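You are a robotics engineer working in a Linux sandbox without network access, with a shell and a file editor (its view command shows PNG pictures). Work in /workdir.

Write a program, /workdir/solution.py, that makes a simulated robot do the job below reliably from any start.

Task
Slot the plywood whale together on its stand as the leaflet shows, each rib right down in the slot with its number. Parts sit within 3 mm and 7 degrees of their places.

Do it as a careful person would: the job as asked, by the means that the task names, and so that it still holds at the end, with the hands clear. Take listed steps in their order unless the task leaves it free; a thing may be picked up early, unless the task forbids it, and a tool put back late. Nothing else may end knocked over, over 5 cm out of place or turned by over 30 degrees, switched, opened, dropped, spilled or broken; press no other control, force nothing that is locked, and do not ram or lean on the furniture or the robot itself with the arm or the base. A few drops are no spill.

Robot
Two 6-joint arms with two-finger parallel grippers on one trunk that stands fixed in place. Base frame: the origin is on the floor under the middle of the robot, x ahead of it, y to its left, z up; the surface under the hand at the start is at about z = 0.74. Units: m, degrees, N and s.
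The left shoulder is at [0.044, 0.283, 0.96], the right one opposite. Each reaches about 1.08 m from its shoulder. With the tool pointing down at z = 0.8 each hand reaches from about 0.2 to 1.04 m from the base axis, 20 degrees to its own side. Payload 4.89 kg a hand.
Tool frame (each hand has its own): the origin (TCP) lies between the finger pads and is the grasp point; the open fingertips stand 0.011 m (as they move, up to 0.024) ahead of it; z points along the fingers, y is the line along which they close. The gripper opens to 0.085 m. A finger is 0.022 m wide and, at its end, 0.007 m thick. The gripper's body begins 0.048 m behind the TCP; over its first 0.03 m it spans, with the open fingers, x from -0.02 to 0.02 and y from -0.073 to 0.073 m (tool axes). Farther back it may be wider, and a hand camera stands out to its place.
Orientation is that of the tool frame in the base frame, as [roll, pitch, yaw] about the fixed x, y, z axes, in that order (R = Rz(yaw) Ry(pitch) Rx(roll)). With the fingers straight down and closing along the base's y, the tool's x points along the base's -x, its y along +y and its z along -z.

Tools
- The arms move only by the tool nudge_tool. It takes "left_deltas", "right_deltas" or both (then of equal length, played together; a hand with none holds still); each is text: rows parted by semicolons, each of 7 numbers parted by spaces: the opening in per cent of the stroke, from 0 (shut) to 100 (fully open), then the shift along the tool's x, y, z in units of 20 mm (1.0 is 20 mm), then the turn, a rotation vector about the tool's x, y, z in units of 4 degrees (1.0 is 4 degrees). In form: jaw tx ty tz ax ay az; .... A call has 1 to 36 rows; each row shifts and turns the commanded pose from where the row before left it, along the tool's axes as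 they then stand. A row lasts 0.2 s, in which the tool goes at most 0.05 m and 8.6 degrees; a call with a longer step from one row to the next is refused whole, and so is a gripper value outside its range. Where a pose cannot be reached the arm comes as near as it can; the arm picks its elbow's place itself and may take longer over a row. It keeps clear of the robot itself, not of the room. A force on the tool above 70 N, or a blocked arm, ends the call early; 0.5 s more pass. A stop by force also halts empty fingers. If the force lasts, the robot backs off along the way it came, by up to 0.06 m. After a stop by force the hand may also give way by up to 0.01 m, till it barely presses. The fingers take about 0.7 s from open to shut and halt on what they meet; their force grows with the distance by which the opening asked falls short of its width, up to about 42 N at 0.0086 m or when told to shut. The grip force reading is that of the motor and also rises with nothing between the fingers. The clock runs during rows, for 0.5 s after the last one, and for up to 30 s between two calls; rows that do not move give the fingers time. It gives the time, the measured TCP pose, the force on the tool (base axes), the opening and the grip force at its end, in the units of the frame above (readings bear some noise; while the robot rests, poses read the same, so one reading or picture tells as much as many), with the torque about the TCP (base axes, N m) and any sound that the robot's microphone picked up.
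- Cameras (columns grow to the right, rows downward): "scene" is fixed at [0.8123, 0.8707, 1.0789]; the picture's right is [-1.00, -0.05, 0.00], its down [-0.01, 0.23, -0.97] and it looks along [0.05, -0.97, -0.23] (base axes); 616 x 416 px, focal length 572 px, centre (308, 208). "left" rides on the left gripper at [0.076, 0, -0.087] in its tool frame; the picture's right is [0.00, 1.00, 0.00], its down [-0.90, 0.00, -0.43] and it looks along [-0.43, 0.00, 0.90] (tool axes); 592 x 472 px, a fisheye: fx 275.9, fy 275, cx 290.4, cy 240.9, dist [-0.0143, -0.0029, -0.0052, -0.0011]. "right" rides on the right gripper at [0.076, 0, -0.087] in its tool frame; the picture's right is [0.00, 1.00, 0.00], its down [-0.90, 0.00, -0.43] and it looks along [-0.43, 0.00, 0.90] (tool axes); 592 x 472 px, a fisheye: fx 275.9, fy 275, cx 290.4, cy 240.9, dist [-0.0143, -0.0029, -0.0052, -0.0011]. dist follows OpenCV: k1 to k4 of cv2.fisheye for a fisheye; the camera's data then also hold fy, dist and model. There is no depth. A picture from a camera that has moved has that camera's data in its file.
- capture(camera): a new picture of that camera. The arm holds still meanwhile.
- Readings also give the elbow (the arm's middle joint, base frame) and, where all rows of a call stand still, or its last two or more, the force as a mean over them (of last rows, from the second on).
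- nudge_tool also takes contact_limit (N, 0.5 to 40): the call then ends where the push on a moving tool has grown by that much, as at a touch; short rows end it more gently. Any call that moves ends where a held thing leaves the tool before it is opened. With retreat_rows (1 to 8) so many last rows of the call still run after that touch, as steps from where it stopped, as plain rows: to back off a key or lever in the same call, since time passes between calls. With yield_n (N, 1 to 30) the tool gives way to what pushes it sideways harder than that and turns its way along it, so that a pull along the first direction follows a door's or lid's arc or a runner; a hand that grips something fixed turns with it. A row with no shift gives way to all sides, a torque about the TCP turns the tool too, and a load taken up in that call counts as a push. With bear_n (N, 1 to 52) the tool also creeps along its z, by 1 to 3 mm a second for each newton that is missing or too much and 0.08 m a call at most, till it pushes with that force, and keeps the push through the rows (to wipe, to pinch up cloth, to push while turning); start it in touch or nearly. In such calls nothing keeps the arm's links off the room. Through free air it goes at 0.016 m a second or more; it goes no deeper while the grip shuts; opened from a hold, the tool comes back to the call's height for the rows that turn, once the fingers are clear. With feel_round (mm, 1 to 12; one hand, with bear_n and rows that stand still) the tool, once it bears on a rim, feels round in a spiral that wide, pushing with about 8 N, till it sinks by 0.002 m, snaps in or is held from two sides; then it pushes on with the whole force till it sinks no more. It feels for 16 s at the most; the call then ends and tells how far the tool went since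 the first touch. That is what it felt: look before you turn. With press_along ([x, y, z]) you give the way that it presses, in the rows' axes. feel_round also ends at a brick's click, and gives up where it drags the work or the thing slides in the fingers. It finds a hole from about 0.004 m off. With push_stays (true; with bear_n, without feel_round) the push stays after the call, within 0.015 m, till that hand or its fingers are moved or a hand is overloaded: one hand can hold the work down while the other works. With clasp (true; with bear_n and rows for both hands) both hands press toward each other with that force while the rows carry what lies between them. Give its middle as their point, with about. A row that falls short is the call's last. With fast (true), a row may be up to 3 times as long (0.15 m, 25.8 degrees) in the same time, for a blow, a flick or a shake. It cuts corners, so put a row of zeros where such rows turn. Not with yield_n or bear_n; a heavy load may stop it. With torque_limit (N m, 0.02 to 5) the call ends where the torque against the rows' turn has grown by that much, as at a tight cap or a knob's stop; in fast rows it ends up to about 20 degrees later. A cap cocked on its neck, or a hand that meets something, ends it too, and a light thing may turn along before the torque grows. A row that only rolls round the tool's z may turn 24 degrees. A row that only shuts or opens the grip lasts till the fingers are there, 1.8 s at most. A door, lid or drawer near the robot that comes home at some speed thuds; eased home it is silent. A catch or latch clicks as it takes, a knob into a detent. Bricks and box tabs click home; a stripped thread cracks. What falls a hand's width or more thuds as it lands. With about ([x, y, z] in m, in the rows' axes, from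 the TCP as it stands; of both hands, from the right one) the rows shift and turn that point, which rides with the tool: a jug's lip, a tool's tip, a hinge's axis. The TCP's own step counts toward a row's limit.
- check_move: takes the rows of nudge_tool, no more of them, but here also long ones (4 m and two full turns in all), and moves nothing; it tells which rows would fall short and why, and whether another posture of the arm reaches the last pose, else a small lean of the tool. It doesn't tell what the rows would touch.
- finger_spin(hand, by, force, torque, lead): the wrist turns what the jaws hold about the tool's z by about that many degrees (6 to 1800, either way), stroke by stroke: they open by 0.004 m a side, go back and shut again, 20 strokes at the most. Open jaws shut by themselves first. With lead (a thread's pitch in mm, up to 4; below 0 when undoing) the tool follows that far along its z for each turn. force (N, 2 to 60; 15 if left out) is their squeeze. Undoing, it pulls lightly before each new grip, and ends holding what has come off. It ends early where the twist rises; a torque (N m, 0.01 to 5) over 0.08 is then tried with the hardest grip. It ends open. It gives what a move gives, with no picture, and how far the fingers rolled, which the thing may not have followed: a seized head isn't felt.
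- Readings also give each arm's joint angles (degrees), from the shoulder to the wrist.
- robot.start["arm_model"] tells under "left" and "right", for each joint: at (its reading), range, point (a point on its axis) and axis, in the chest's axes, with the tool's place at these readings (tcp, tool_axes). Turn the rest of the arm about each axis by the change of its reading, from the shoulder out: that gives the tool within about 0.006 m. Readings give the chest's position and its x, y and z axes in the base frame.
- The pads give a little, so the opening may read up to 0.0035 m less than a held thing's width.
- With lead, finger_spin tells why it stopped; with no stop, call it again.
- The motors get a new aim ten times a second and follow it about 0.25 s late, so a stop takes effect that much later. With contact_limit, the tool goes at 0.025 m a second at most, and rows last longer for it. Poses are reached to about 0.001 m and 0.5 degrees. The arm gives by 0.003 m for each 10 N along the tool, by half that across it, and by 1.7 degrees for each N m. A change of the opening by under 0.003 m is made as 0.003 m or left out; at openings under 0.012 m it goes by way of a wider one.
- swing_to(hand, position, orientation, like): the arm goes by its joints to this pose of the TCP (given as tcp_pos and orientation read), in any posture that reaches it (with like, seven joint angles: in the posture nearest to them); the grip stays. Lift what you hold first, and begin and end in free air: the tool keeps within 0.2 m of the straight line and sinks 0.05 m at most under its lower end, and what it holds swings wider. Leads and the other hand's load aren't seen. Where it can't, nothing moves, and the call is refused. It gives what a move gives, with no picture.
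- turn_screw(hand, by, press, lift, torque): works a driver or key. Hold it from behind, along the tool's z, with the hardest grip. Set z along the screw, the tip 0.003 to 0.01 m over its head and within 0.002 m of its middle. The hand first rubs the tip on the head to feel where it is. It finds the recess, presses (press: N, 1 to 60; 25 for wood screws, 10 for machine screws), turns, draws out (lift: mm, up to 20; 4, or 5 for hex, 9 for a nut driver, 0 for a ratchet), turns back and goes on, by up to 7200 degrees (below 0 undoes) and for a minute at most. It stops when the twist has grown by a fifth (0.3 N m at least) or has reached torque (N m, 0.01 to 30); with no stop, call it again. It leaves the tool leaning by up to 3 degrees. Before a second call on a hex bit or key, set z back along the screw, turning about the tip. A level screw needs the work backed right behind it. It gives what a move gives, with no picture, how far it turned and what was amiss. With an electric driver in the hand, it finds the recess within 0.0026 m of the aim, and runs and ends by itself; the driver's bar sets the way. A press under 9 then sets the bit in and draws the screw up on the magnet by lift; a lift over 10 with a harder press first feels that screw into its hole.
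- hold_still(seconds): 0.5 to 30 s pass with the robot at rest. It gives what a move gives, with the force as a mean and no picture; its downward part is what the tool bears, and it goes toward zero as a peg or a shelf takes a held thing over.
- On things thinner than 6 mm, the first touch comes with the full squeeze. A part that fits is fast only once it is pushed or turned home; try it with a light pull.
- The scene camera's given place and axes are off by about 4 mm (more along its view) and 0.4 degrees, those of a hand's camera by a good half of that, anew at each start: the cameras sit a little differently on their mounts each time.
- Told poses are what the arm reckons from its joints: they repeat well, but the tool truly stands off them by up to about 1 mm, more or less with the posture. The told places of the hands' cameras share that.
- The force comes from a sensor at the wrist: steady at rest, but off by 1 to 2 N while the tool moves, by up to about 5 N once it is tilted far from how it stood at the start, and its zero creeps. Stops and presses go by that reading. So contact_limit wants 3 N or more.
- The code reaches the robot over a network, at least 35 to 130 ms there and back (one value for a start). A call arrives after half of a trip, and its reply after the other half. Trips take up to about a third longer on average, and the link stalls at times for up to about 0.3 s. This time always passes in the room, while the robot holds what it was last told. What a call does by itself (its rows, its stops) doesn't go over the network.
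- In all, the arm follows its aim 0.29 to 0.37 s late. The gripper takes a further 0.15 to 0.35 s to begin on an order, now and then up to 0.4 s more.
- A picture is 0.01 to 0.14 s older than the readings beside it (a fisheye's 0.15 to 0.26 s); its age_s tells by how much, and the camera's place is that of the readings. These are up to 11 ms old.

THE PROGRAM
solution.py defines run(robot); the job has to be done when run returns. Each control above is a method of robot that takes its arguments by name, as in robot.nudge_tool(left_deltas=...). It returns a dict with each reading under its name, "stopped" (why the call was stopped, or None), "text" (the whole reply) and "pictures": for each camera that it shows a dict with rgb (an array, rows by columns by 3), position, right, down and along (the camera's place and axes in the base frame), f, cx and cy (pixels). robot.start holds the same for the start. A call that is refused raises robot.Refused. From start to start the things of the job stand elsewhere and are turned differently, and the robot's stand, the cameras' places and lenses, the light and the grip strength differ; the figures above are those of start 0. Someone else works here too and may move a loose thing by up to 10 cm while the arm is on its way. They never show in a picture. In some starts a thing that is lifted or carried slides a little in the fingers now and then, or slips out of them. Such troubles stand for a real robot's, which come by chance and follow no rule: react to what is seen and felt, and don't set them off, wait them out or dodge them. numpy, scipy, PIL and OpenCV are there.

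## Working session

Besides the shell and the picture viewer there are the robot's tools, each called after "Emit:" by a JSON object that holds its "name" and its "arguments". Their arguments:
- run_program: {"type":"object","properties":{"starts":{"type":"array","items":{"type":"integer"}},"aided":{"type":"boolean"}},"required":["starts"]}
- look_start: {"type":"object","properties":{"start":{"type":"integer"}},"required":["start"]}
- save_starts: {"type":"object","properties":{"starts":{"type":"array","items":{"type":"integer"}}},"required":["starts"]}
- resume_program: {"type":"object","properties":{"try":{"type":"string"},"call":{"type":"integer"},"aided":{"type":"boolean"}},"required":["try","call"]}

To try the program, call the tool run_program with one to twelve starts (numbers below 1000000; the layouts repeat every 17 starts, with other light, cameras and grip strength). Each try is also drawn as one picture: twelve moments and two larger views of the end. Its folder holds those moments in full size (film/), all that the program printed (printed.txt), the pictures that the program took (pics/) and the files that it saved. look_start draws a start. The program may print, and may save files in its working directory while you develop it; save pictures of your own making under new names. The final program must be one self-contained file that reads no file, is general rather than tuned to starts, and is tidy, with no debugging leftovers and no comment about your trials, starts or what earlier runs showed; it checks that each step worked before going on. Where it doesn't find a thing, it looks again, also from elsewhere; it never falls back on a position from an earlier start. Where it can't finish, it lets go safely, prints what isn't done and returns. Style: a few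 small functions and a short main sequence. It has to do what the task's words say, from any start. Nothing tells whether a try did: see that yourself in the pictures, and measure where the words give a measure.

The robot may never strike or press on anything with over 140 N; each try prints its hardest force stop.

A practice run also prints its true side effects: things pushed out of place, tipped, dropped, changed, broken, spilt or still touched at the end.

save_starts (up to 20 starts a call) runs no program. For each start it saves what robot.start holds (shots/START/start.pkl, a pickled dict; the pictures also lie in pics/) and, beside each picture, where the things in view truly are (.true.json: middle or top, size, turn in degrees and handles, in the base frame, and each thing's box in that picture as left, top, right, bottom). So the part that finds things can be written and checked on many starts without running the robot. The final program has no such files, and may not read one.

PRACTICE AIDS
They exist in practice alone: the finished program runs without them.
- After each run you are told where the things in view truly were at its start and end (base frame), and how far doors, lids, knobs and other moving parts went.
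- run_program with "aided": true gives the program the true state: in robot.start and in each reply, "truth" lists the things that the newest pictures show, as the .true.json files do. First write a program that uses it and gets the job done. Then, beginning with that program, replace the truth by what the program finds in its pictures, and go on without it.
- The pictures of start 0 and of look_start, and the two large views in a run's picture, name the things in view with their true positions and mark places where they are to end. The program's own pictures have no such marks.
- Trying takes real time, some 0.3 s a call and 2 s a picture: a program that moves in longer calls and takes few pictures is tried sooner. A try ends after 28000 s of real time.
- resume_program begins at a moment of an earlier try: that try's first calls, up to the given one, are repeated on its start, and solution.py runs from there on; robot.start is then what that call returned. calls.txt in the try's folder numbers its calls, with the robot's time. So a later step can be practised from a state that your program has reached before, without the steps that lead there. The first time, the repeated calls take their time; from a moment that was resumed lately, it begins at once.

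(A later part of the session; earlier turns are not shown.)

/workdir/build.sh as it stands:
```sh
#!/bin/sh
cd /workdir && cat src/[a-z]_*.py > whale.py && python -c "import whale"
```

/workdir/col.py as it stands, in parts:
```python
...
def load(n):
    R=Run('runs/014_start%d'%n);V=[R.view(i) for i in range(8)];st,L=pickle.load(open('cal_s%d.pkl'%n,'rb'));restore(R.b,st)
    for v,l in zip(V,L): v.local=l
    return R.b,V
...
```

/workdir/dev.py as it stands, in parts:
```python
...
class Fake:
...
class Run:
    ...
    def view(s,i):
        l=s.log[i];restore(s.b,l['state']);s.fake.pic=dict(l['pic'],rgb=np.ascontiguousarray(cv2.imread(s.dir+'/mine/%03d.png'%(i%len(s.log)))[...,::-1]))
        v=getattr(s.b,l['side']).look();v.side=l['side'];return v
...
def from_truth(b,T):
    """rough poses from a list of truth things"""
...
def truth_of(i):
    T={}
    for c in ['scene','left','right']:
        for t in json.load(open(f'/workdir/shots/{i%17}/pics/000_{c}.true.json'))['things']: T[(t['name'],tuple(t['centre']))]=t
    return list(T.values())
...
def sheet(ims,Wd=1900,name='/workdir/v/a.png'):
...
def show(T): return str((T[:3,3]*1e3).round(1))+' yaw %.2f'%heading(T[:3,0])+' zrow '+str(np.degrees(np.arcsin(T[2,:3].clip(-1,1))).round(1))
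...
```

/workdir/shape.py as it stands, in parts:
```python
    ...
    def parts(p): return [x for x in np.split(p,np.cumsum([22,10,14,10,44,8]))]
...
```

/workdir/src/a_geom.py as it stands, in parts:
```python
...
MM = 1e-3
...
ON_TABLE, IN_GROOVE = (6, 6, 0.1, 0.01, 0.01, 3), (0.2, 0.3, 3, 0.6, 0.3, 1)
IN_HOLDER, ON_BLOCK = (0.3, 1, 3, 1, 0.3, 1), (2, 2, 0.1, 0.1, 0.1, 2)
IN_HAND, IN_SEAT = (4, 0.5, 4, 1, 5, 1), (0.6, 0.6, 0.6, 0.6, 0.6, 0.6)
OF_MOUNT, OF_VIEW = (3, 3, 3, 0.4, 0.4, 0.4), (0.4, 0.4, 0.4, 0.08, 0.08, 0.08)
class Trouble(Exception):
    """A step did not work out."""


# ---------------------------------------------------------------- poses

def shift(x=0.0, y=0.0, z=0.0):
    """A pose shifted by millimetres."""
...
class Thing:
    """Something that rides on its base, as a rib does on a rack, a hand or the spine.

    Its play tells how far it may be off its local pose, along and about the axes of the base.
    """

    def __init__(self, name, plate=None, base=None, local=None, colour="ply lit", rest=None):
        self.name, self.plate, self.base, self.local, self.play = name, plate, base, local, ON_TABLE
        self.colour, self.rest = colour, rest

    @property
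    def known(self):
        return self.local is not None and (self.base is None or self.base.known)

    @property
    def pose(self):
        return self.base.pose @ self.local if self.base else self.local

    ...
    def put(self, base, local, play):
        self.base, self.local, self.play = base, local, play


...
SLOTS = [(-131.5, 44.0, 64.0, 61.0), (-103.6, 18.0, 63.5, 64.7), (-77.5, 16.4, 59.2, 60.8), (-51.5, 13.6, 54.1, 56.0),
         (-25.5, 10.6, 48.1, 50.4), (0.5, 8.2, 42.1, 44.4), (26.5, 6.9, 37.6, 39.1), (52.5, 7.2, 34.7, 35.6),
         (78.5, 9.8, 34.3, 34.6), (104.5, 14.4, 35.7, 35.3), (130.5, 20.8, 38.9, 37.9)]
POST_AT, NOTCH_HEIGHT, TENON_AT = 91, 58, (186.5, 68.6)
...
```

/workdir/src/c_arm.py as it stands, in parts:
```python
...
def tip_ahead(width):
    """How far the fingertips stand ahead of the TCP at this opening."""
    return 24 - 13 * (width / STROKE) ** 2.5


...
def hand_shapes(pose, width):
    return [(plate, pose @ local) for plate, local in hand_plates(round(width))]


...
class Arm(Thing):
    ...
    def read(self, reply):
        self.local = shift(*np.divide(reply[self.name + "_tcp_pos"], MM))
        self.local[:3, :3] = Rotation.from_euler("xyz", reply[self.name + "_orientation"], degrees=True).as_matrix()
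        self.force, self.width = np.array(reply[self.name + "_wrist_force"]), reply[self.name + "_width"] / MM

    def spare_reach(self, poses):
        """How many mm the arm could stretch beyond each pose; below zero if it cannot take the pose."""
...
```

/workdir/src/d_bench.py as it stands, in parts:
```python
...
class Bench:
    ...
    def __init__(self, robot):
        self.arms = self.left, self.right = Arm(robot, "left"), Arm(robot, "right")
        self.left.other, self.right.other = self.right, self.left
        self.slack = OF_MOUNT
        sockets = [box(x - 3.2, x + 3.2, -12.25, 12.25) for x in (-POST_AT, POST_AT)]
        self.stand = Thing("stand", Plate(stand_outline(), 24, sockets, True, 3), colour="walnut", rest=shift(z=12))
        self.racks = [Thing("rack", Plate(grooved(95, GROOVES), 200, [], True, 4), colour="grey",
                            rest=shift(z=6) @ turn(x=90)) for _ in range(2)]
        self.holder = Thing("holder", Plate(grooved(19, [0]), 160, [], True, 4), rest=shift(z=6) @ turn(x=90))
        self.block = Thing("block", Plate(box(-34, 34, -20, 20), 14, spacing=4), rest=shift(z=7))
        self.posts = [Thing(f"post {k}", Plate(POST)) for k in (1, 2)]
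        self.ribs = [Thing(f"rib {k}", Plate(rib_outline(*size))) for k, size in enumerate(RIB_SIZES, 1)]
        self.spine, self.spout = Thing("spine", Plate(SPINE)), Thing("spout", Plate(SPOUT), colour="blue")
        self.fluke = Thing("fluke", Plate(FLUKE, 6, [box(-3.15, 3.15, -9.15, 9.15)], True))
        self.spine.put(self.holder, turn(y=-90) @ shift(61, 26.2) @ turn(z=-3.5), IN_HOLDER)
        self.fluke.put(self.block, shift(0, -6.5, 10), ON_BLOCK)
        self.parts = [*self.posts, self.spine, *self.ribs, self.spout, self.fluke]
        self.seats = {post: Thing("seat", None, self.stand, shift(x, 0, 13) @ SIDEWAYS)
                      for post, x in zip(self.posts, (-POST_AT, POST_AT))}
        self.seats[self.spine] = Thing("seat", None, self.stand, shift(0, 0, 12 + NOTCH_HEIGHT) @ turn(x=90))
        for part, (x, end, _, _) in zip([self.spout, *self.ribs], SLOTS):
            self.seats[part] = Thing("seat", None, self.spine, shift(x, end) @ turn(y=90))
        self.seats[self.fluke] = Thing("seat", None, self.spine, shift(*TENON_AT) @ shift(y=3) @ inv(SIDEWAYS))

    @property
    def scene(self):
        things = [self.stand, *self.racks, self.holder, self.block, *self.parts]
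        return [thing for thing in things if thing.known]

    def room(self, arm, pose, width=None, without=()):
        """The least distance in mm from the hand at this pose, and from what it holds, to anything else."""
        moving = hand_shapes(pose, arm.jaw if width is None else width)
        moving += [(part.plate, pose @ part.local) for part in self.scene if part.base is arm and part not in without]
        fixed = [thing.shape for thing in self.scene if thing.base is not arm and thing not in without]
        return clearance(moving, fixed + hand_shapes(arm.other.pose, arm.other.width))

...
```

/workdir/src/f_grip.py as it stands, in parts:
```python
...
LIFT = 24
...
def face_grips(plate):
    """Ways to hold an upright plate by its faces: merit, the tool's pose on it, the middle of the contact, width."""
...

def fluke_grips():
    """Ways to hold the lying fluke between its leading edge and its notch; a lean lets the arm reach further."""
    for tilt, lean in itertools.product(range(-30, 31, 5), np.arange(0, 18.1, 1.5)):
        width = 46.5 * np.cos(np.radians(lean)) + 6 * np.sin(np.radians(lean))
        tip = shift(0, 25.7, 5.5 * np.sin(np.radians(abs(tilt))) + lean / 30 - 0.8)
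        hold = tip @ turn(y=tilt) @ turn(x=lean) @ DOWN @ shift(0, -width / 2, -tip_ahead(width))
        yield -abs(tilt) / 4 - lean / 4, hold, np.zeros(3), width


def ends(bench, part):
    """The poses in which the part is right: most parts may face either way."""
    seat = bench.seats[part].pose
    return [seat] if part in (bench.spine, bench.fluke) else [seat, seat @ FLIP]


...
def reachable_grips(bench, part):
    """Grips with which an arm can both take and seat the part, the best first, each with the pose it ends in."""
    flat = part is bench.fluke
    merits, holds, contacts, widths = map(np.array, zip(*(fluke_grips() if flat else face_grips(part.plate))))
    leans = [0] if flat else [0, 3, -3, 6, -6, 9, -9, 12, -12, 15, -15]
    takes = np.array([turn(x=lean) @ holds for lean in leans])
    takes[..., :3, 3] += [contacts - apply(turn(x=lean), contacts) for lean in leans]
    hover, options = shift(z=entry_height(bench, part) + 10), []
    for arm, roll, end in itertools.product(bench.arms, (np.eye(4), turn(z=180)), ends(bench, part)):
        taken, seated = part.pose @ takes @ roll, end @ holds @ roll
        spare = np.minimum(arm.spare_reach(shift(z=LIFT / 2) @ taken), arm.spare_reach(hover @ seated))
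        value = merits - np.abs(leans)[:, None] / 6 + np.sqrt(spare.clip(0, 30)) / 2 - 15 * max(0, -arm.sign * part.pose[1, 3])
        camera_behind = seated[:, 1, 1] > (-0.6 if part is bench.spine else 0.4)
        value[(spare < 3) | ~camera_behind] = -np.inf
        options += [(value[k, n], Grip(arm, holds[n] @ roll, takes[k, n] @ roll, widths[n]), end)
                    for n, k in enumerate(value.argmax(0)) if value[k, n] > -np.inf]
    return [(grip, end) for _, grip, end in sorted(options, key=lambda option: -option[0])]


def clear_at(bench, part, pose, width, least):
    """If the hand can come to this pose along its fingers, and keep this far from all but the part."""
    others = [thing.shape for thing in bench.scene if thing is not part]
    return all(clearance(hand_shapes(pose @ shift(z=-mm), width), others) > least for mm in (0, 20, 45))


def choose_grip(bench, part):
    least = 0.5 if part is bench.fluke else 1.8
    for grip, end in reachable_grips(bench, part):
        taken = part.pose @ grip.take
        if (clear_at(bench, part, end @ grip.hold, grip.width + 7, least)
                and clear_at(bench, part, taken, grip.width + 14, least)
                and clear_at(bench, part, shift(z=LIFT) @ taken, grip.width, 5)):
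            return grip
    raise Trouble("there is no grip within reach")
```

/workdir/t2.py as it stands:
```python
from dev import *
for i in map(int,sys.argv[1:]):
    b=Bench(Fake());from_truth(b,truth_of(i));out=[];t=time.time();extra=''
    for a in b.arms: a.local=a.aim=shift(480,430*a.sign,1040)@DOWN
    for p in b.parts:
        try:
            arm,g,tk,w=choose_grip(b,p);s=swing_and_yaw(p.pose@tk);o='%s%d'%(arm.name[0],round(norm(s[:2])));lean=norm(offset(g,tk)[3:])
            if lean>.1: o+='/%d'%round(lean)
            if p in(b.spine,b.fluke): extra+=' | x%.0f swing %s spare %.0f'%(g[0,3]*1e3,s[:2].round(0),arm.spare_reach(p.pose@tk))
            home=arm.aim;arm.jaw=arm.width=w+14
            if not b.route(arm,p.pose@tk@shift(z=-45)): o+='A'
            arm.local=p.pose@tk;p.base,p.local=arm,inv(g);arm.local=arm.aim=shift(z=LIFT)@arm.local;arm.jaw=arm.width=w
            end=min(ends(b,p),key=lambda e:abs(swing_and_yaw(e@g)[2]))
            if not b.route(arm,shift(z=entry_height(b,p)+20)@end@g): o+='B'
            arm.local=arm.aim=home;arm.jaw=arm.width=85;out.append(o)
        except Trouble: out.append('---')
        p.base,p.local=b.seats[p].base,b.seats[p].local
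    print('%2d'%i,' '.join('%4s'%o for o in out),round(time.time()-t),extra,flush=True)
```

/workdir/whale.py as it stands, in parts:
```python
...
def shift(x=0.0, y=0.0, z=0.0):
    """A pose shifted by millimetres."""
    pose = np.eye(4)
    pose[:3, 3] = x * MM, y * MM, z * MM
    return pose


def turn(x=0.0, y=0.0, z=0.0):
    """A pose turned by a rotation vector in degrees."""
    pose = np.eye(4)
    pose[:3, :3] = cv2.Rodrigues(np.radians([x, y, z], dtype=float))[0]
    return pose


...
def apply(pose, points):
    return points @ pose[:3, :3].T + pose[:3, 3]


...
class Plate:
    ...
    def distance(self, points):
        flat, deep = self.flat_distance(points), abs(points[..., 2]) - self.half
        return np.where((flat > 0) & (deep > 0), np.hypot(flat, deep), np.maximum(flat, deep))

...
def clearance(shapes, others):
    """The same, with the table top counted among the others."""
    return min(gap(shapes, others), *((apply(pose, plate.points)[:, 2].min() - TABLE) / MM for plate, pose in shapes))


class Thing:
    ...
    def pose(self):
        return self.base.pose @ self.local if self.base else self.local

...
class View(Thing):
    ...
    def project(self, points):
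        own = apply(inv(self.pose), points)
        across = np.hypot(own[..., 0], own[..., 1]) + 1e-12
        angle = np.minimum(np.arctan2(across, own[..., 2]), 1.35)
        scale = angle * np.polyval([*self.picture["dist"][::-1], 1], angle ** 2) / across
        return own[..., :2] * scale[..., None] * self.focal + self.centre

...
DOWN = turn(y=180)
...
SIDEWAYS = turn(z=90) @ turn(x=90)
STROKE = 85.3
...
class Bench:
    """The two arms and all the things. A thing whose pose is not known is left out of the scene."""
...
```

Emit:
{"name": "resume_program", "arguments": {"try": "020_start32", "call": 443, "aided": true}}

```text
start 32: the program ran to its end; ended at 992 s after 28 calls; force stops 0; side effects: wh spine is still touched; wh fluke is still touched; picture: runs/024_start32/film.png
truly, at the start (base frame, m): whale stand middle [0.832, 0.041, 0.752], turned -101.0 degrees; forked post middle [0.747, 0.39, 0.788], turned 6.0 degrees; forked post middle [0.712, -0.257, 0.788], turned -1.0 degrees; whale spine middle [1.02, -0.001, 0.798], turned -89.0 degrees; whale rib middle [0.899, 0.384, 0.793], turned 6.0 degrees; whale rib middle [0.861, -0.347, 0.791], turned -1.0 degrees; whale rib middle [0.787, -0.248, 0.788], turned -1.0 degrees; whale rib middle [0.835, 0.276, 0.785], turned 6.0 degrees; whale rib middle [0.862, -0.239, 0.782], turned -1.0 degrees; whale rib middle [0.911, 0.277, 0.778], turned 6.0 degrees; whale rib middle [0.786, -0.353, 0.775], turned -1.0 degrees; whale rib middle [0.824, 0.381, 0.771], turned 6.0 degrees; whale rib middle [0.711, -0.347, 0.768], turned -1.0 degrees; whale rib middle [0.755, 0.318, 0.764], turned 6.0 degrees; water spout middle [0.763, 0.251, 0.779], turned 6.0 degrees; tail fluke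 middle [0.957, -0.289, 0.757], turned -7.0 degrees
truly, at the end (base frame, m): whale stand middle [0.831, 0.041, 0.752], turned -102.0 degrees; forked post middle [0.85, 0.131, 0.792], turned -102.0 degrees; forked post middle [0.813, -0.048, 0.792], turned -102.0 degrees; whale spine middle [0.829, 0.026, 0.849], turned -102.0 degrees; whale rib middle [0.853, 0.143, 0.839], turned 78.0 degrees; whale rib middle [0.848, 0.118, 0.837], turned 78.0 degrees; whale rib middle [0.842, 0.092, 0.835], turned -102.0 degrees; whale rib middle [0.837, 0.067, 0.832], turned 78.0 degrees; whale rib middle [0.832, 0.041, 0.829], turned 78.0 degrees; whale rib middle [0.826, 0.016, 0.828], turned 78.0 degrees; whale rib middle [0.821, -0.009, 0.828], turned -102.0 degrees; whale rib middle [0.816, -0.035, 0.831], turned -102.0 degrees; whale rib middle [0.81, -0.06, 0.835], turned -102.0 degrees; whale rib middle [0.805, -0.086, 0.842], turned 78.0 degrees; water spout middle [0.859, 0.171, 0.885], turned -102.0 degrees; tail fluke middle [0.792, -0.148, 0.909], turned -102.0 degrees
```

```bash
cd /workdir; grep -v STOPPED runs/024*/dev.txt
```

```text
  confirm #2 [0, 1] fluke 0.83/0.80 stand 0.11/0.58 moved [ 0.2  0.4 -0.4 -0.1  0.   0. ]  
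hold [ 0.3  0.8  0.4 -0.6  0.4 -0. ] [-0.9  0.2 21.4] .0001, 1.0]]
-1.2 0 [ 0.8 -1.5  9.4  0.1  0.5 -0.8] [ 0.8 -2.3  2.5] other [-0.1, 1.0, 22.6] 12 s 007, -0.0001, 1.0]]
stopped in row 3 (right hand): it sank and bears again, or is held from two sides; the commanded pose is now the measured one
  confirm #13 [2] fluke 0.51 moved [ 0.9 -0.  -2.1  0.2  1.1 -0. ]  
1.5 0 [ 0.1 -0.3  1.  -0.1  0.7 -0.9] [0.4 0.4 2.7] other [-0.3, -0.6, 19.9] 10 s .0001, 1.0]]
stopped in row 3 (right hand): it sank and bears again, or is held from two sides; the commanded pose is now the measured one
  confirm #19 [3] fluke 0.79 moved [-0.3  0.   0.3  0.2  1.3 -0.8]  
0 1.5 [ 0.1 -0.4  0.1  0.3  0.2 -0.2] [-0.2  0.6  3.1] other [-0.5, -0.3, 20.4] 5 s .0001, 1.0]]
stopped in row 3 (right hand): it sank and bears again, or is held from two sides; the commanded pose is now the measured one
  confirm #23 [4] fluke 0.79 moved [-0.   0.1 -0.9 -0.1  0.3  0.2]  
-0.5 -1 [-0.  -0.5  0.4  0.2  0.1 -0.3] [-0.1  0.9  3.6] other [0.2, -0.9, 19.6] 7 s .0001, 1.0]]
stopped in row 3 (right hand): it sank and bears again, or is held from two sides; the commanded pose is now the measured one
  confirm #28 [5] fluke 0.81 moved [ 0.1 -0.  -0.4  0.2  0.2 -0.3]  
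```

```bash
cd /workdir; cat > t7.py <<'E'
from dev import *
for i in (2,4,8,11,12,16):
    b=Bench(Fake());from_truth(b,truth_of(i));p=b.fluke;print(i,show(p.pose)[:36])
    for al in (-35,-25,-15,0,15,25,35):
        row=[]
        for tau in (-50,-40,-30,-20,0,20,30,40,50):
            g=shift(0,20.5,-2.3)@turn(z=al)@turn(y=tau)@DOWN@shift(11*np.sign(tau),-21.5,-21.5)
            row.append(max(b.right.spare_reach(shift(z=12)@p.pose@g@r) for r in (np.eye(4),turn(z=180))))
        if i in(11,12,4) or abs(al)==25: print('  ',al,np.round(row).astype(int))
E
python t7.py
```

```text
2 [1045.1 -330.   757. ] yaw -120.00 z
   -25 [-276 -234 -192 -148  -72   -4   28   53   69]
   25 [-114 -100  -89  -78  -61  -50  -47  -45  -47]
4 [1061.2 -421.9  757. ] yaw -76.00 zr
   -35 [-173 -151 -131 -111  -78  -50  -37  -27  -21]
   -25 [-135 -121 -107  -95  -77  -63  -58  -55  -55]
   -15 [-97 -90 -85 -80 -76 -78 -81 -87 -95]
   0 [ -48  -49  -53  -60  -77 -101 -117 -135 -155]
   15 [ -10  -15  -26  -42  -79 -124 -152 -181 -211]
   25 [  11    4  -11  -33  -81 -139 -173 -208 -243]
   35 [  29   19    0  -26  -84 -152 -192 -232 -271]
8 [1010.  -212.2  757. ] yaw -96.00 zr
   -25 [-219 -184 -149 -114  -53    1   27   48   61]
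   25 [-40 -38 -38 -39 -47 -61 -72 -84 -99]
11 [1037.6 -172.1  757. ] yaw -67.00 zr
   -35 [-200 -175 -150 -126  -86  -52  -35  -22  -13]
   -25 [-163 -144 -127 -111  -85  -64  -55  -48  -44]
   -15 [-124 -114 -104  -96  -84  -78  -77  -78  -81]
   0 [ -72  -70  -71  -74  -84 -101 -112 -126 -142]
   15 [ -30  -34  -43  -56  -86 -124 -148 -173 -200]
   25 [  -7  -13  -26  -45  -88 -139 -170 -202 -234]
   35 [  12    4  -13  -37  -90 -153 -191 -228 -264]
12 [1060.  -438.2  757. ] yaw -96.00 zr
   -35 [-238 -205 -171 -138  -81  -30   -6   14   26]
   -25 [-205 -177 -150 -123  -79  -40  -21   -6    4]
   -15 [-168 -147 -127 -108  -77  -51  -39  -30  -24]
   0 [-110 -101  -92  -85  -76  -72  -72  -74  -79]
   15 [ -59  -58  -60  -64  -76  -95 -108 -123 -140]
   25 [ -31  -33  -40  -51  -77 -111 -132 -154 -179]
   35 [  -7  -12  -23  -40  -79 -126 -155 -184 -215]
16 [ 986.  -254.3  757. ] yaw -95.00 zr
   -25 [-178 -145 -111  -78  -21   30   55   74   87]
   25 [  1   2   0  -3 -16 -35 -48 -63 -81]
```

```bash
cd /workdir; cat > t6.py <<'E'
from dev import *
R=Run('020');b=R.b;ims=[]
for i in (42,50,58,66,74,82,90,98):
    v=R.view(i);p=b.ribs[(i-42)//8];c=v.project(p.middle).astype(int)
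    im=v.picture['rgb'][max(c[1]-55,0):c[1]+55,max(c[0]-55,0):c[0]+55,::-1][::-1,::-1]
    im=cv2.resize(np.ascontiguousarray(im),None,fx=1.7,fy=1.7);e=apply(inv(p.pose),v.pose[:3,3])[2]
    cv2.putText(im,'%s %s %s'%(p.name,v.side[0],'front' if e>0 else 'back'),(3,12),0,.42,(0,255,255));ims.append(im)
sheet(ims,1500)
E
python t6.py
```

```text
(no output)
```

View /workdir/v/a.png

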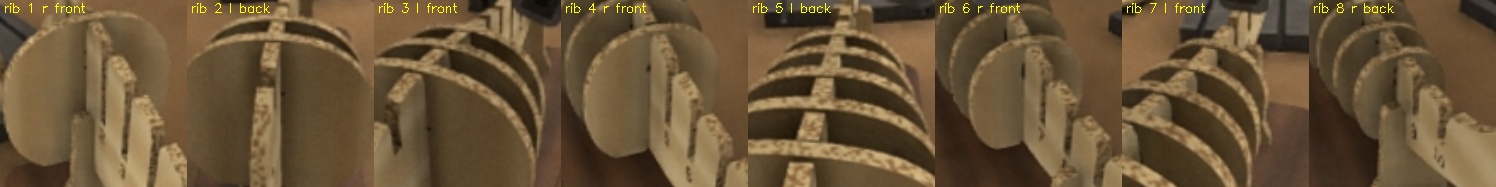

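```bash
cd /workdir; sed -i 's/(42,50,58,66,74,82,90,98)/(38,46,54,62,70,78,86,94)/; s/(i-42)/(i-38)/' t6.py; python t6.py
```

```text
(no output)
```

View /workdir/v/a.png

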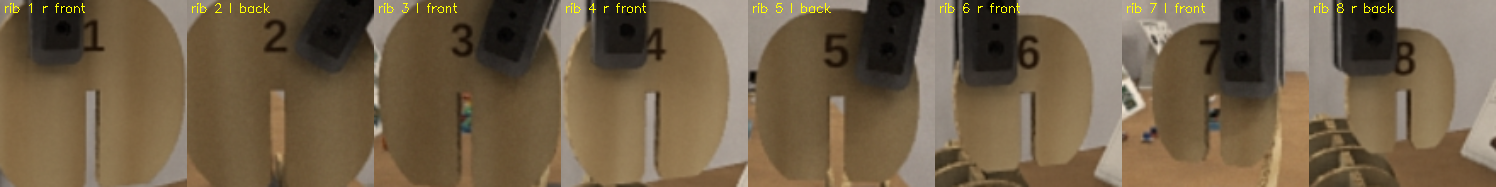

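```bash
cd /workdir; python - <<'E'
def sub(p,a,b,n=1):
    s=open(p).read();assert s.count(a)>=1,(p,a);open(p,'w').write(s.replace(a,b))
A='src/a_geom.py'
sub(A,"IN_HAND, IN_SEAT = (4, 0.5, 4, 1, 5, 1), (0.6, 0.6, 0.6, 0.6, 0.6, 0.6)","IN_HAND, IN_SEAT = (4, 1, 4, 2, 3, 2), (1, 1, 1, 1, 1, 1)")
sub(A,'''    """A step did not work out."""
''','''    """A step did not work out."""


class Missing(Trouble):
    """A thing is not where it was thought to be."""
''')
sub(A,'''    Its play tells how far it may be off its local pose, along and about the axes of the base.
    """

    def __init__(self, name, plate=None, base=None, local=None, colour="ply lit", rest=None):
        self.name, self.plate, self.base, self.local, self.play = name, plate, base, local, ON_TABLE
        self.colour, self.rest = colour, rest
''','''    Its play tells how far it may be off its local pose, along and about the axes of the base. Its rest is
    how it lies on the table, its seat is where it belongs in the whale, and its home is where it was taken from.
    """

    def __init__(self, name, plate=None, base=None, local=None, colour="ply lit", rest=shift(z=3)):
        self.name, self.plate, self.base, self.local, self.play = name, plate, base, local, ON_TABLE
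        self.colour, self.rest, self.seat, self.home = colour, rest, None, None
''')
D='src/d_bench.py'
s=open(D).read();i=s.index("        self.seats = {post");j=s.index("    @property\n    def scene")
s=s[:i]+'''        self.sockets = [Thing("seat", None, self.stand, shift(x, 0, 13) @ SIDEWAYS) for x in (-POST_AT, POST_AT)]
        self.spine.seat = Thing("seat", None, self.stand, shift(0, 0, 12 + NOTCH_HEIGHT) @ turn(x=90))
        for part, (x, end, _, _) in zip([self.spout, *self.ribs], SLOTS):
            part.seat = Thing("seat", None, self.spine, shift(x, end) @ turn(y=90))
        self.fluke.seat = Thing("seat", None, self.spine, shift(*TENON_AT) @ shift(y=3) @ inv(SIDEWAYS))

'''+s[j:]
s=s.replace('''    def room(self''','''    def load(self, arm):
        return next((part for part in self.parts if part.base is arm), None)

    def room(self''')
s=s.replace('''        moving += [(part.plate, pose @ part.local) for part in self.scene if part.base is arm and part not in without]
''','''        moving += [(part.plate, pose @ part.local) for part in self.scene if part.base is arm]
''').replace("def room(self, arm, pose, width=None, without=()):","def room(self, arm, pose):").replace("arm.jaw if width is None else width","arm.width if self.load(arm) else arm.jaw").replace(" and thing not in without]","]")
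open(D,'w').write(s)

F='src/f_grip.py'
s=open(F).read();i=s.index("def fluke_grips");j=s.index("def ends(")
s=s[:i]+'''def edge_grip(plate, corner, yaw, tilt, lean):
    """The tool's pose and opening that hold a lying plate by its edges, or None if the plate would slip out.

    The corner is a point on the line along which the lowest corners of the fingers close.
    """
    tips = shift(*corner) @ turn(z=yaw) @ turn(x=lean) @ turn(y=tilt) @ DOWN @ shift(11 * np.sign(tilt))
    points = apply(inv(tips), plate.points) / MM
    covered = (abs(points[:, 0]) < 11) & (points[:, 2] < 0)
    points, normals = points[covered], plate.face_b[covered] @ tips[:3, 1]
    if not len(points):
        return None
    first, last = points[:, 1].min(), points[:, 1].max()
    a, b = points[:, 1] < first + 0.8, points[:, 1] > last - 0.8
    skew = abs(points[a, None, 0] - points[b, 0]).min()
    if skew > 3 or -normals[a].min() < 0.85 or normals[b].max() < 0.85 or last - first > STROKE - 3:
        return None
    return tips @ shift(0, (first + last) / 2, -tip_ahead(last - first)), last - first


@functools.lru_cache(None)
def fluke_grips(plate):
    """Ways to hold the fluke between its leading edge and its notch; the slanted ones let the arm reach further."""
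    grips = []
    for yaw, tilt, lean in itertools.product(range(-30, 31, 10), range(-50, 51, 10), (0, 4, 8, 12)):
        corner = np.array([0, 20.5, -2.3]) + turn(z=yaw)[:3, 0] * np.sign(tilt) * (11 - abs(tilt) / 6)
        if grip := edge_grip(plate, corner, yaw, tilt, lean):
            grips.append((-abs(yaw) / 20 - abs(tilt) / 25 - lean / 8, grip[0], np.zeros(3), grip[1]))
    return grips


'''+s[j:]
s=s.replace("    seat = bench.seats[part].pose\n    return [seat]","    seat = part.seat.pose\n    return [seat]").replace("seat = bench.seats[part].pose","seat = part.seat.pose")
s=s.replace("(fluke_grips() if flat else face_grips(part.plate))","(fluke_grips if flat else face_grips)(part.plate)")
s=s.replace('''        value = merits - np.abs(leans)[:, None] / 6 + np.sqrt(spare.clip(0, 30)) / 2 - 15 * max(0, -arm.sign * part.pose[1, 3])
''','''        across = max(0, -arm.sign * part.pose[1, 3])
        value = merits - np.abs(leans)[:, None] / 6 + np.sqrt(spare.clip(0, 30)) / 2 - 15 * across
''')
i=s.index("def choose_grip")
s=s[:i]+'''def choose_grip(bench, part):
    least = 0.3 if part is bench.fluke else 1.8
    for grip, end in reachable_grips(bench, part):
        taken = part.pose @ grip.take
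        checks = [(end @ grip.hold, 7, least), (taken, 14, least), (taken, 0, least), (shift(z=LIFT) @ taken, 0, 5)]
        if all(clear_at(bench, part, pose, grip.width + wider, need) for pose, wider, need in checks):
            return grip
    raise Trouble("there is no grip within reach")
'''
open(F,'w').write(s)
E
sed -i 's/b.seats\[p\].base,b.seats\[p\].local/p.seat,np.eye(4)/; s/^    for p in b.parts:$/    for p,s in zip(b.posts,b.sockets): p.seat=s\n    for p in b.parts:/' t2.py
cat > t7.py <<'E'
from dev import *
for i in range(17):
    b=Bench(Fake());from_truth(b,truth_of(i))
    for p,s in zip(b.posts,b.sockets): p.seat=s
    for p in b.parts[:-1]: p.put(p.seat,np.eye(4),IN_SEAT)
    p=b.fluke;p.local=shift(0,-6.5,10)
    t=time.time()
    try:
        g=choose_grip(b,p);e=Rotation.from_matrix((g.hold@DOWN)[:3,:3]).as_euler('ZXY',degrees=True)
        print(i,len(fluke_grips(p.plate)),g.arm.name,'yaw,lean,tilt',e.round(0),'w %.1f spare %.0f'%(g.width,g.arm.spare_reach(shift(z=12)@p.pose@g.take)),(g.hold@shift(z=tip_ahead(g.width)))[:3,3]*1e3,'%.1fs'%(time.time()-t))
    except Trouble as e: print(i,e)
E
./build.sh; python t7.py
```

```text
0 84 right yaw,lean,tilt [-180.   -8.    0.] w 46.3 spare 55 [ 0.    2.75 -4.79] 0.1s
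1 84 right yaw,lean,tilt [-170.    0.    0.] w 49.2 spare 31 [ 2.92  3.94 -2.3 ] 0.1s
2 84 right yaw,lean,tilt [180.   0. -50.] w 45.2 spare 29 [-4.4   1.61  6.13] 0.1s
3 84 right yaw,lean,tilt [-170.    0.    0.] w 49.2 spare 40 [ 2.92  3.94 -2.3 ] 0.0s
4 there is no grip within reach
5 84 right yaw,lean,tilt [-170.    0.    0.] w 49.2 spare 99 [ 2.92  3.94 -2.3 ] 0.0s
6 84 right yaw,lean,tilt [-170.    0.    0.] w 49.2 spare 58 [ 2.92  3.94 -2.3 ] 0.0s
7 84 right yaw,lean,tilt [-170.    0.    0.] w 49.2 spare 30 [ 2.92  3.94 -2.3 ] 0.0s
8 84 right yaw,lean,tilt [-180.  -12.  -20.] w 45.4 spare 23 [-2.67  2.16 -2.35] 0.0s
9 84 right yaw,lean,tilt [-180.   -8.    0.] w 46.3 spare 37 [ 0.    2.75 -4.79] 0.0s
10 84 right yaw,lean,tilt [-180.   -8.    0.] w 46.3 spare 54 [ 0.    2.75 -4.79] 0.0s
11 there is no grip within reach
12 there is no grip within reach
13 84 right yaw,lean,tilt [-170.    0.    0.] w 49.2 spare 34 [ 2.92  3.94 -2.3 ] 0.0s
14 84 right yaw,lean,tilt [-170.    0.  -10.] w 49.5 spare 41 [ 1.42  3.83 -0.39] 0.1s
15 84 right yaw,lean,tilt [-170.    0.    0.] w 49.2 spare 22 [ 2.92  3.94 -2.3 ] 0.0s
16 84 right yaw,lean,tilt [180. -12.   0.] w 46.2 spare 33 [ 0.    3.34 -5.95] 0.0s
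```

```bash
cd /workdir; python - <<'E'
def sub(p,a,b,n=1):
    s=open(p).read();assert s.count(a)>=1,(p,a);open(p,'w').write(s.replace(a,b))
F='src/f_grip.py'
sub(F,"    skew = abs(points[a, None, 0] - points[b, 0]).min()\n    if skew > 3 or -normals[a].min() < 0.85 or normals[b].max() < 0.85 or last - first > STROKE - 3:\n        return None\n    return tips @ shift(0, (first + last) / 2, -tip_ahead(last - first)), last - first\n",
"""    overlap = min(np.ptp([points[a, 0].max(), points[b, 0].min()]), 0)
    overlap = min(points[a, 0].max() - points[b, 0].min(), points[b, 0].max() - points[a, 0].min())
    if overlap < 0 or -normals[a].min() < 0.85 or normals[b].max() < 0.85 or last - first > STROKE - 3:
        return None
    return min(overlap, 8) / 4, tips @ shift(0, (first + last) / 2, -tip_ahead(last - first)), last - first
""".replace("    overlap = min(np.ptp([points[a, 0].max(), points[b, 0].min()]), 0)\n",""))
sub(F,'"""The tool\'s pose and opening that hold a lying plate by its edges, or None if the plate would slip out.','"""Merit, tool pose and opening of a hold on a lying plate\'s edges, or None if the plate would slip out.')
sub(F,'''    for yaw, tilt, lean in itertools.product(range(-30, 31, 10), range(-50, 51, 10), (0, 4, 8, 12)):
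        corner = np.array([0, 20.5, -2.3]) + turn(z=yaw)[:3, 0] * np.sign(tilt) * (11 - abs(tilt) / 6)
        if grip := edge_grip(plate, corner, yaw, tilt, lean):
            grips.append((-abs(yaw) / 20 - abs(tilt) / 25 - lean / 8, grip[0], np.zeros(3), grip[1]))
''','''    for yaw, tilt, lean in itertools.product(range(-35, 36, 5), range(-50, 51, 10), range(0, 13, 3)):
        for aside in range(-9, 10, 3):
            corner = np.array([0, 20.5, -2.3]) + turn(z=yaw)[:3, 0] * aside
            if grip := edge_grip(plate, corner, yaw, tilt, lean):
                merit, hold, width = grip
                grips.append((merit - abs(yaw) / 20 - abs(tilt) / 25 - lean / 6 - width / 4, hold, np.zeros(3), width))
''')
E
cat >> t7.py <<'E'
    else:
        if i in (0,2,4,8,11,12,16):
            im=np.full((420,640,3),255,np.uint8);X,Y=np.meshgrid(np.arange(-64,64,.2),np.arange(46,-38,-.2))
            for z,c in((-4,(255,220,180)),(-2,(255,0,0)),(2.9,(0,0,255))):
                P=np.dstack([X,Y,X*0+z])*1e-3
                for pl,po in hand_shapes(g.hold,g.width)[:2]:
                    m=(pl.distance(apply(inv(po),P))<0).astype(np.uint8);cs,_=cv2.findContours(m,cv2.RETR_LIST,cv2.CHAIN_APPROX_NONE);cv2.drawContours(im,cs,-1,c,2)
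            for q in p.plate.points*1e3: cv2.circle(im,(int((q[0]+64)*5),int((46-q[1])*5)),2,(0,0,0),-1)
            for q in apply(inv(p.local),b.block.plate.points)*1e3: cv2.circle(im,(int((q[0]+64)*5),int((46-q[1])*5)),2,(0,160,0),-1)
            cv2.putText(im,str(i),(5,30),0,1,0,2);IM.append(cv2.resize(im,None,fx=.58,fy=.58,interpolation=cv2.INTER_AREA))
sheet(IM,1500)
E
sed -i '1a IM=[]' t7.py; ./build.sh; python t7.py
```

```text
0 1399 right yaw,lean,tilt [-180.    0.    0.] w 46.1 spare 20 [ 0.    2.03 -2.3 ] 0.5s
1 1399 right yaw,lean,tilt [-180.    0.    0.] w 46.1 spare 32 [ 0.    2.03 -2.3 ] 0.4s
2 1399 right yaw,lean,tilt [155.   0. -30.] w 41.4 spare 25 [-20.04   7.16   3.2 ] 0.5s
3 1399 right yaw,lean,tilt [-180.    0.    0.] w 46.1 spare 41 [ 0.    2.03 -2.3 ] 0.4s
4 1399 right yaw,lean,tilt [-160.   -9.   30.] w 42.6 spare 6 [18.63  5.95  0.09] 0.6s
5 1399 right yaw,lean,tilt [-180.    0.    0.] w 46.1 spare 100 [ 0.    2.03 -2.3 ] 0.4s
6 1399 right yaw,lean,tilt [-180.    0.    0.] w 46.1 spare 60 [ 0.    2.03 -2.3 ] 0.4s
7 1399 right yaw,lean,tilt [-180.    0.    0.] w 46.1 spare 30 [ 0.    2.03 -2.3 ] 0.4s
8 1399 right yaw,lean,tilt [150.   0. -30.] w 41.3 spare 30 [-21.22   8.8    3.2 ] 0.4s
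9 1399 right yaw,lean,tilt [155.   0. -20.] w 41.2 spare 36 [-23.44   8.9    1.46] 0.4s
10 1399 right yaw,lean,tilt [-155.    0.   10.] w 41.4 spare 34 [21.22  7.73 -0.39] 0.4s
11 there is no grip within reach
12 1399 right yaw,lean,tilt [150.   0. -50.] w 41.3 spare 13 [-21.69   9.07   6.13] 0.5s
13 1399 right yaw,lean,tilt [-180.    0.    0.] w 46.1 spare 37 [ 0.    2.03 -2.3 ] 0.4s
14 1399 right yaw,lean,tilt [-160.    0.    0.] w 43.2 spare 53 [15.15  5.19 -2.3 ] 0.4s
15 1399 right yaw,lean,tilt [-180.    0.    0.] w 46.1 spare 23 [ 0.    2.03 -2.3 ] 0.5s
16 1399 right yaw,lean,tilt [155.   0. -20.] w 41.4 spare 28 [-20.77   7.52   1.46] 0.4s
```

View /workdir/v/a.png

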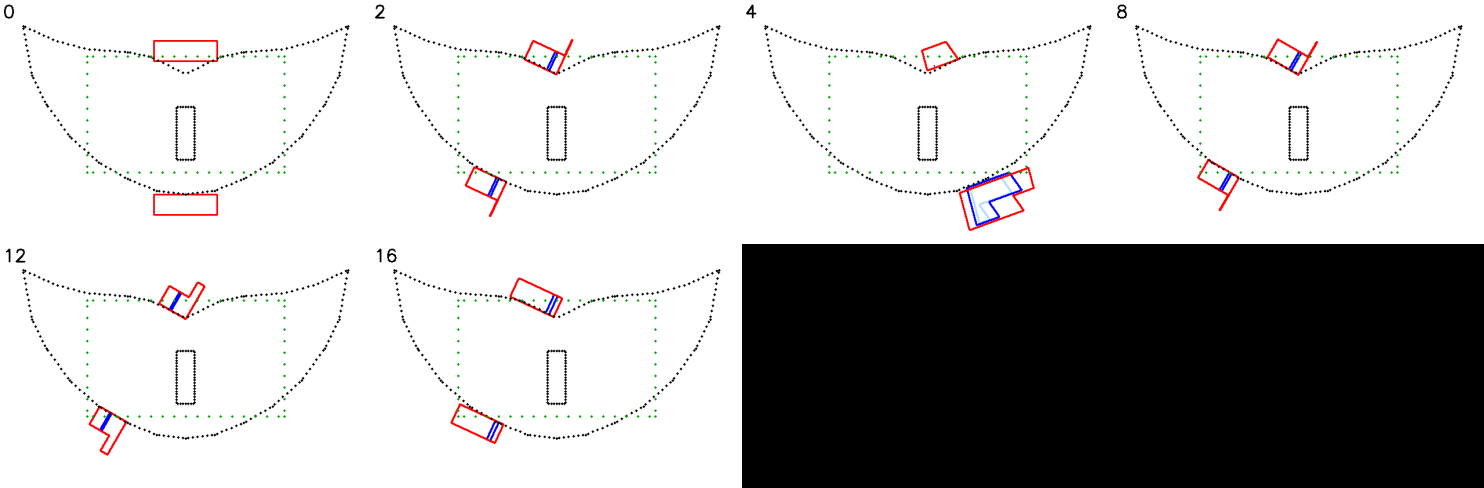

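```bash
cd /workdir; sed -i 's/ - lean \/ 6 - width \/ 4,/ - lean \/ 6 - width \/ 12,/' src/f_grip.py; ./build.sh; cat > t8.py <<'E'
from dev import *
for i in (11,4):
    b=Bench(Fake());from_truth(b,truth_of(i))
    for p,s in zip(b.posts,b.sockets): p.seat=s
    for p in b.parts[:-1]: p.put(p.seat,np.eye(4),IN_SEAT)
    p=b.fluke;p.local=shift(0,-6.5,10)
    G=reachable_grips(b,p);print(i,len(G))
    for g,end in G[:14]:
        e=Rotation.from_matrix((g.hold@DOWN)[:3,:3]).as_euler('ZXY',degrees=True);t=p.pose@g.take
        c=lambda pose,w,o:min(clearance(hand_shapes(pose@shift(z=-mm),w),[x.shape for x in o]) for mm in(0,20,45))
        O=[x for x in b.scene if x is not p]
        print(e.round(0),'w %.1f spare %.0f'%(g.width,g.arm.spare_reach(shift(z=12)@t)),np.round([c(end@g.hold,g.width+7,O),c(t,g.width+14,O),c(t,g.width,O),c(t,g.width,[]),c(shift(z=24)@t,g.width,O)],1))
E
python t8.py
```

```text
11 16
[-150.  -12.   30.] w 41.4 spare 10 [11.7  1.2 -4.8  5.  15.2]
[-150.  -12.   30.] w 41.7 spare 11 [10.8  1.9 -3.5  5.  15.6]
[-150.  -12.   30.] w 41.3 spare 8 [13.   0.9 -4.8  5.  15. ]
[-145.  -12.   30.] w 42.3 spare 15 [10.4  1.  -4.8  4.8 15. ]
[-145.  -12.   30.] w 41.7 spare 13 [11.7  1.  -4.8  4.8 14.9]
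[-145.   -9.   30.] w 42.4 spare 8 [10.2  1.4 -3.8  7.2 17.4]
[-145.   -9.   30.] w 41.8 spare 6 [11.7  1.6 -4.3  7.2 17.3]
[-145.   -9.   30.] w 41.5 spare 4 [12.6  0.9 -3.8  7.2 17.2]
[-145.  -12.   30.] w 41.4 spare 12 [12.8  0.5 -4.8  4.8 14.8]
[145. -12. -40.] w 42.0 spare 10 [10.5  0.9 -5.   4.8 14.8]
[145. -12. -30.] w 42.3 spare 4 [10.4  1.  -4.8  4.8 15. ]
[145. -12. -40.] w 41.7 spare 9 [11.2  0.5 -4.8  4.8 14.8]
[145.  -9. -50.] w 42.4 spare 6 [10.2  1.4 -4.5  5.5 17.2]
[145.  -9. -50.] w 42.1 spare 5 [10.4  1.2 -4.   5.5 17.2]
4 45
[-150.   -9.   30.] w 41.8 spare 16 [10.7  2.6 -2.5  7.3 18. ]
[-150.   -6.   30.] w 41.7 spare 8 [10.4  4.  -1.5  9.8 20.3]
[-155.   -9.   30.] w 41.8 spare 11 [10.9  4.6 -1.5  7.4 18.3]
[-150.  -12.   30.] w 41.7 spare 23 [10.8  1.9 -3.5  5.  15.6]
[-155.  -12.   30.] w 41.7 spare 19 [11.   3.7 -2.3  5.  16. ]
[-150.   -9.   30.] w 41.5 spare 14 [11.6  1.6 -3.5  7.3 17.5]
[-150.  -12.   30.] w 41.4 spare 21 [11.7  1.2 -4.8  5.  15.2]
[-155.   -9.   30.] w 41.8 spare 10 [12.2  3.9 -2.2  7.4 18. ]
[-155.  -12.   30.] w 41.7 spare 17 [12.2  3.2 -3.3  5.  15.7]
[-160.  -12.   30.] w 42.5 spare 14 [11.5  5.2 -1.   5.  16.3]
[-155.  -12.   30.] w 41.5 spare 15 [13.5  2.8 -3.5  5.1 15.4]
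[-150.   -6.   30.] w 41.5 spare 6 [11.6  2.5 -2.5  9.7 20. ]
[-150.   -9.   30.] w 41.4 spare 12 [12.8  1.5 -4.3  7.3 17.4]
[-165.  -12.   30.] w 43.6 spare 10 [ 8.1  5.6  1.6  5.  17. ]
```

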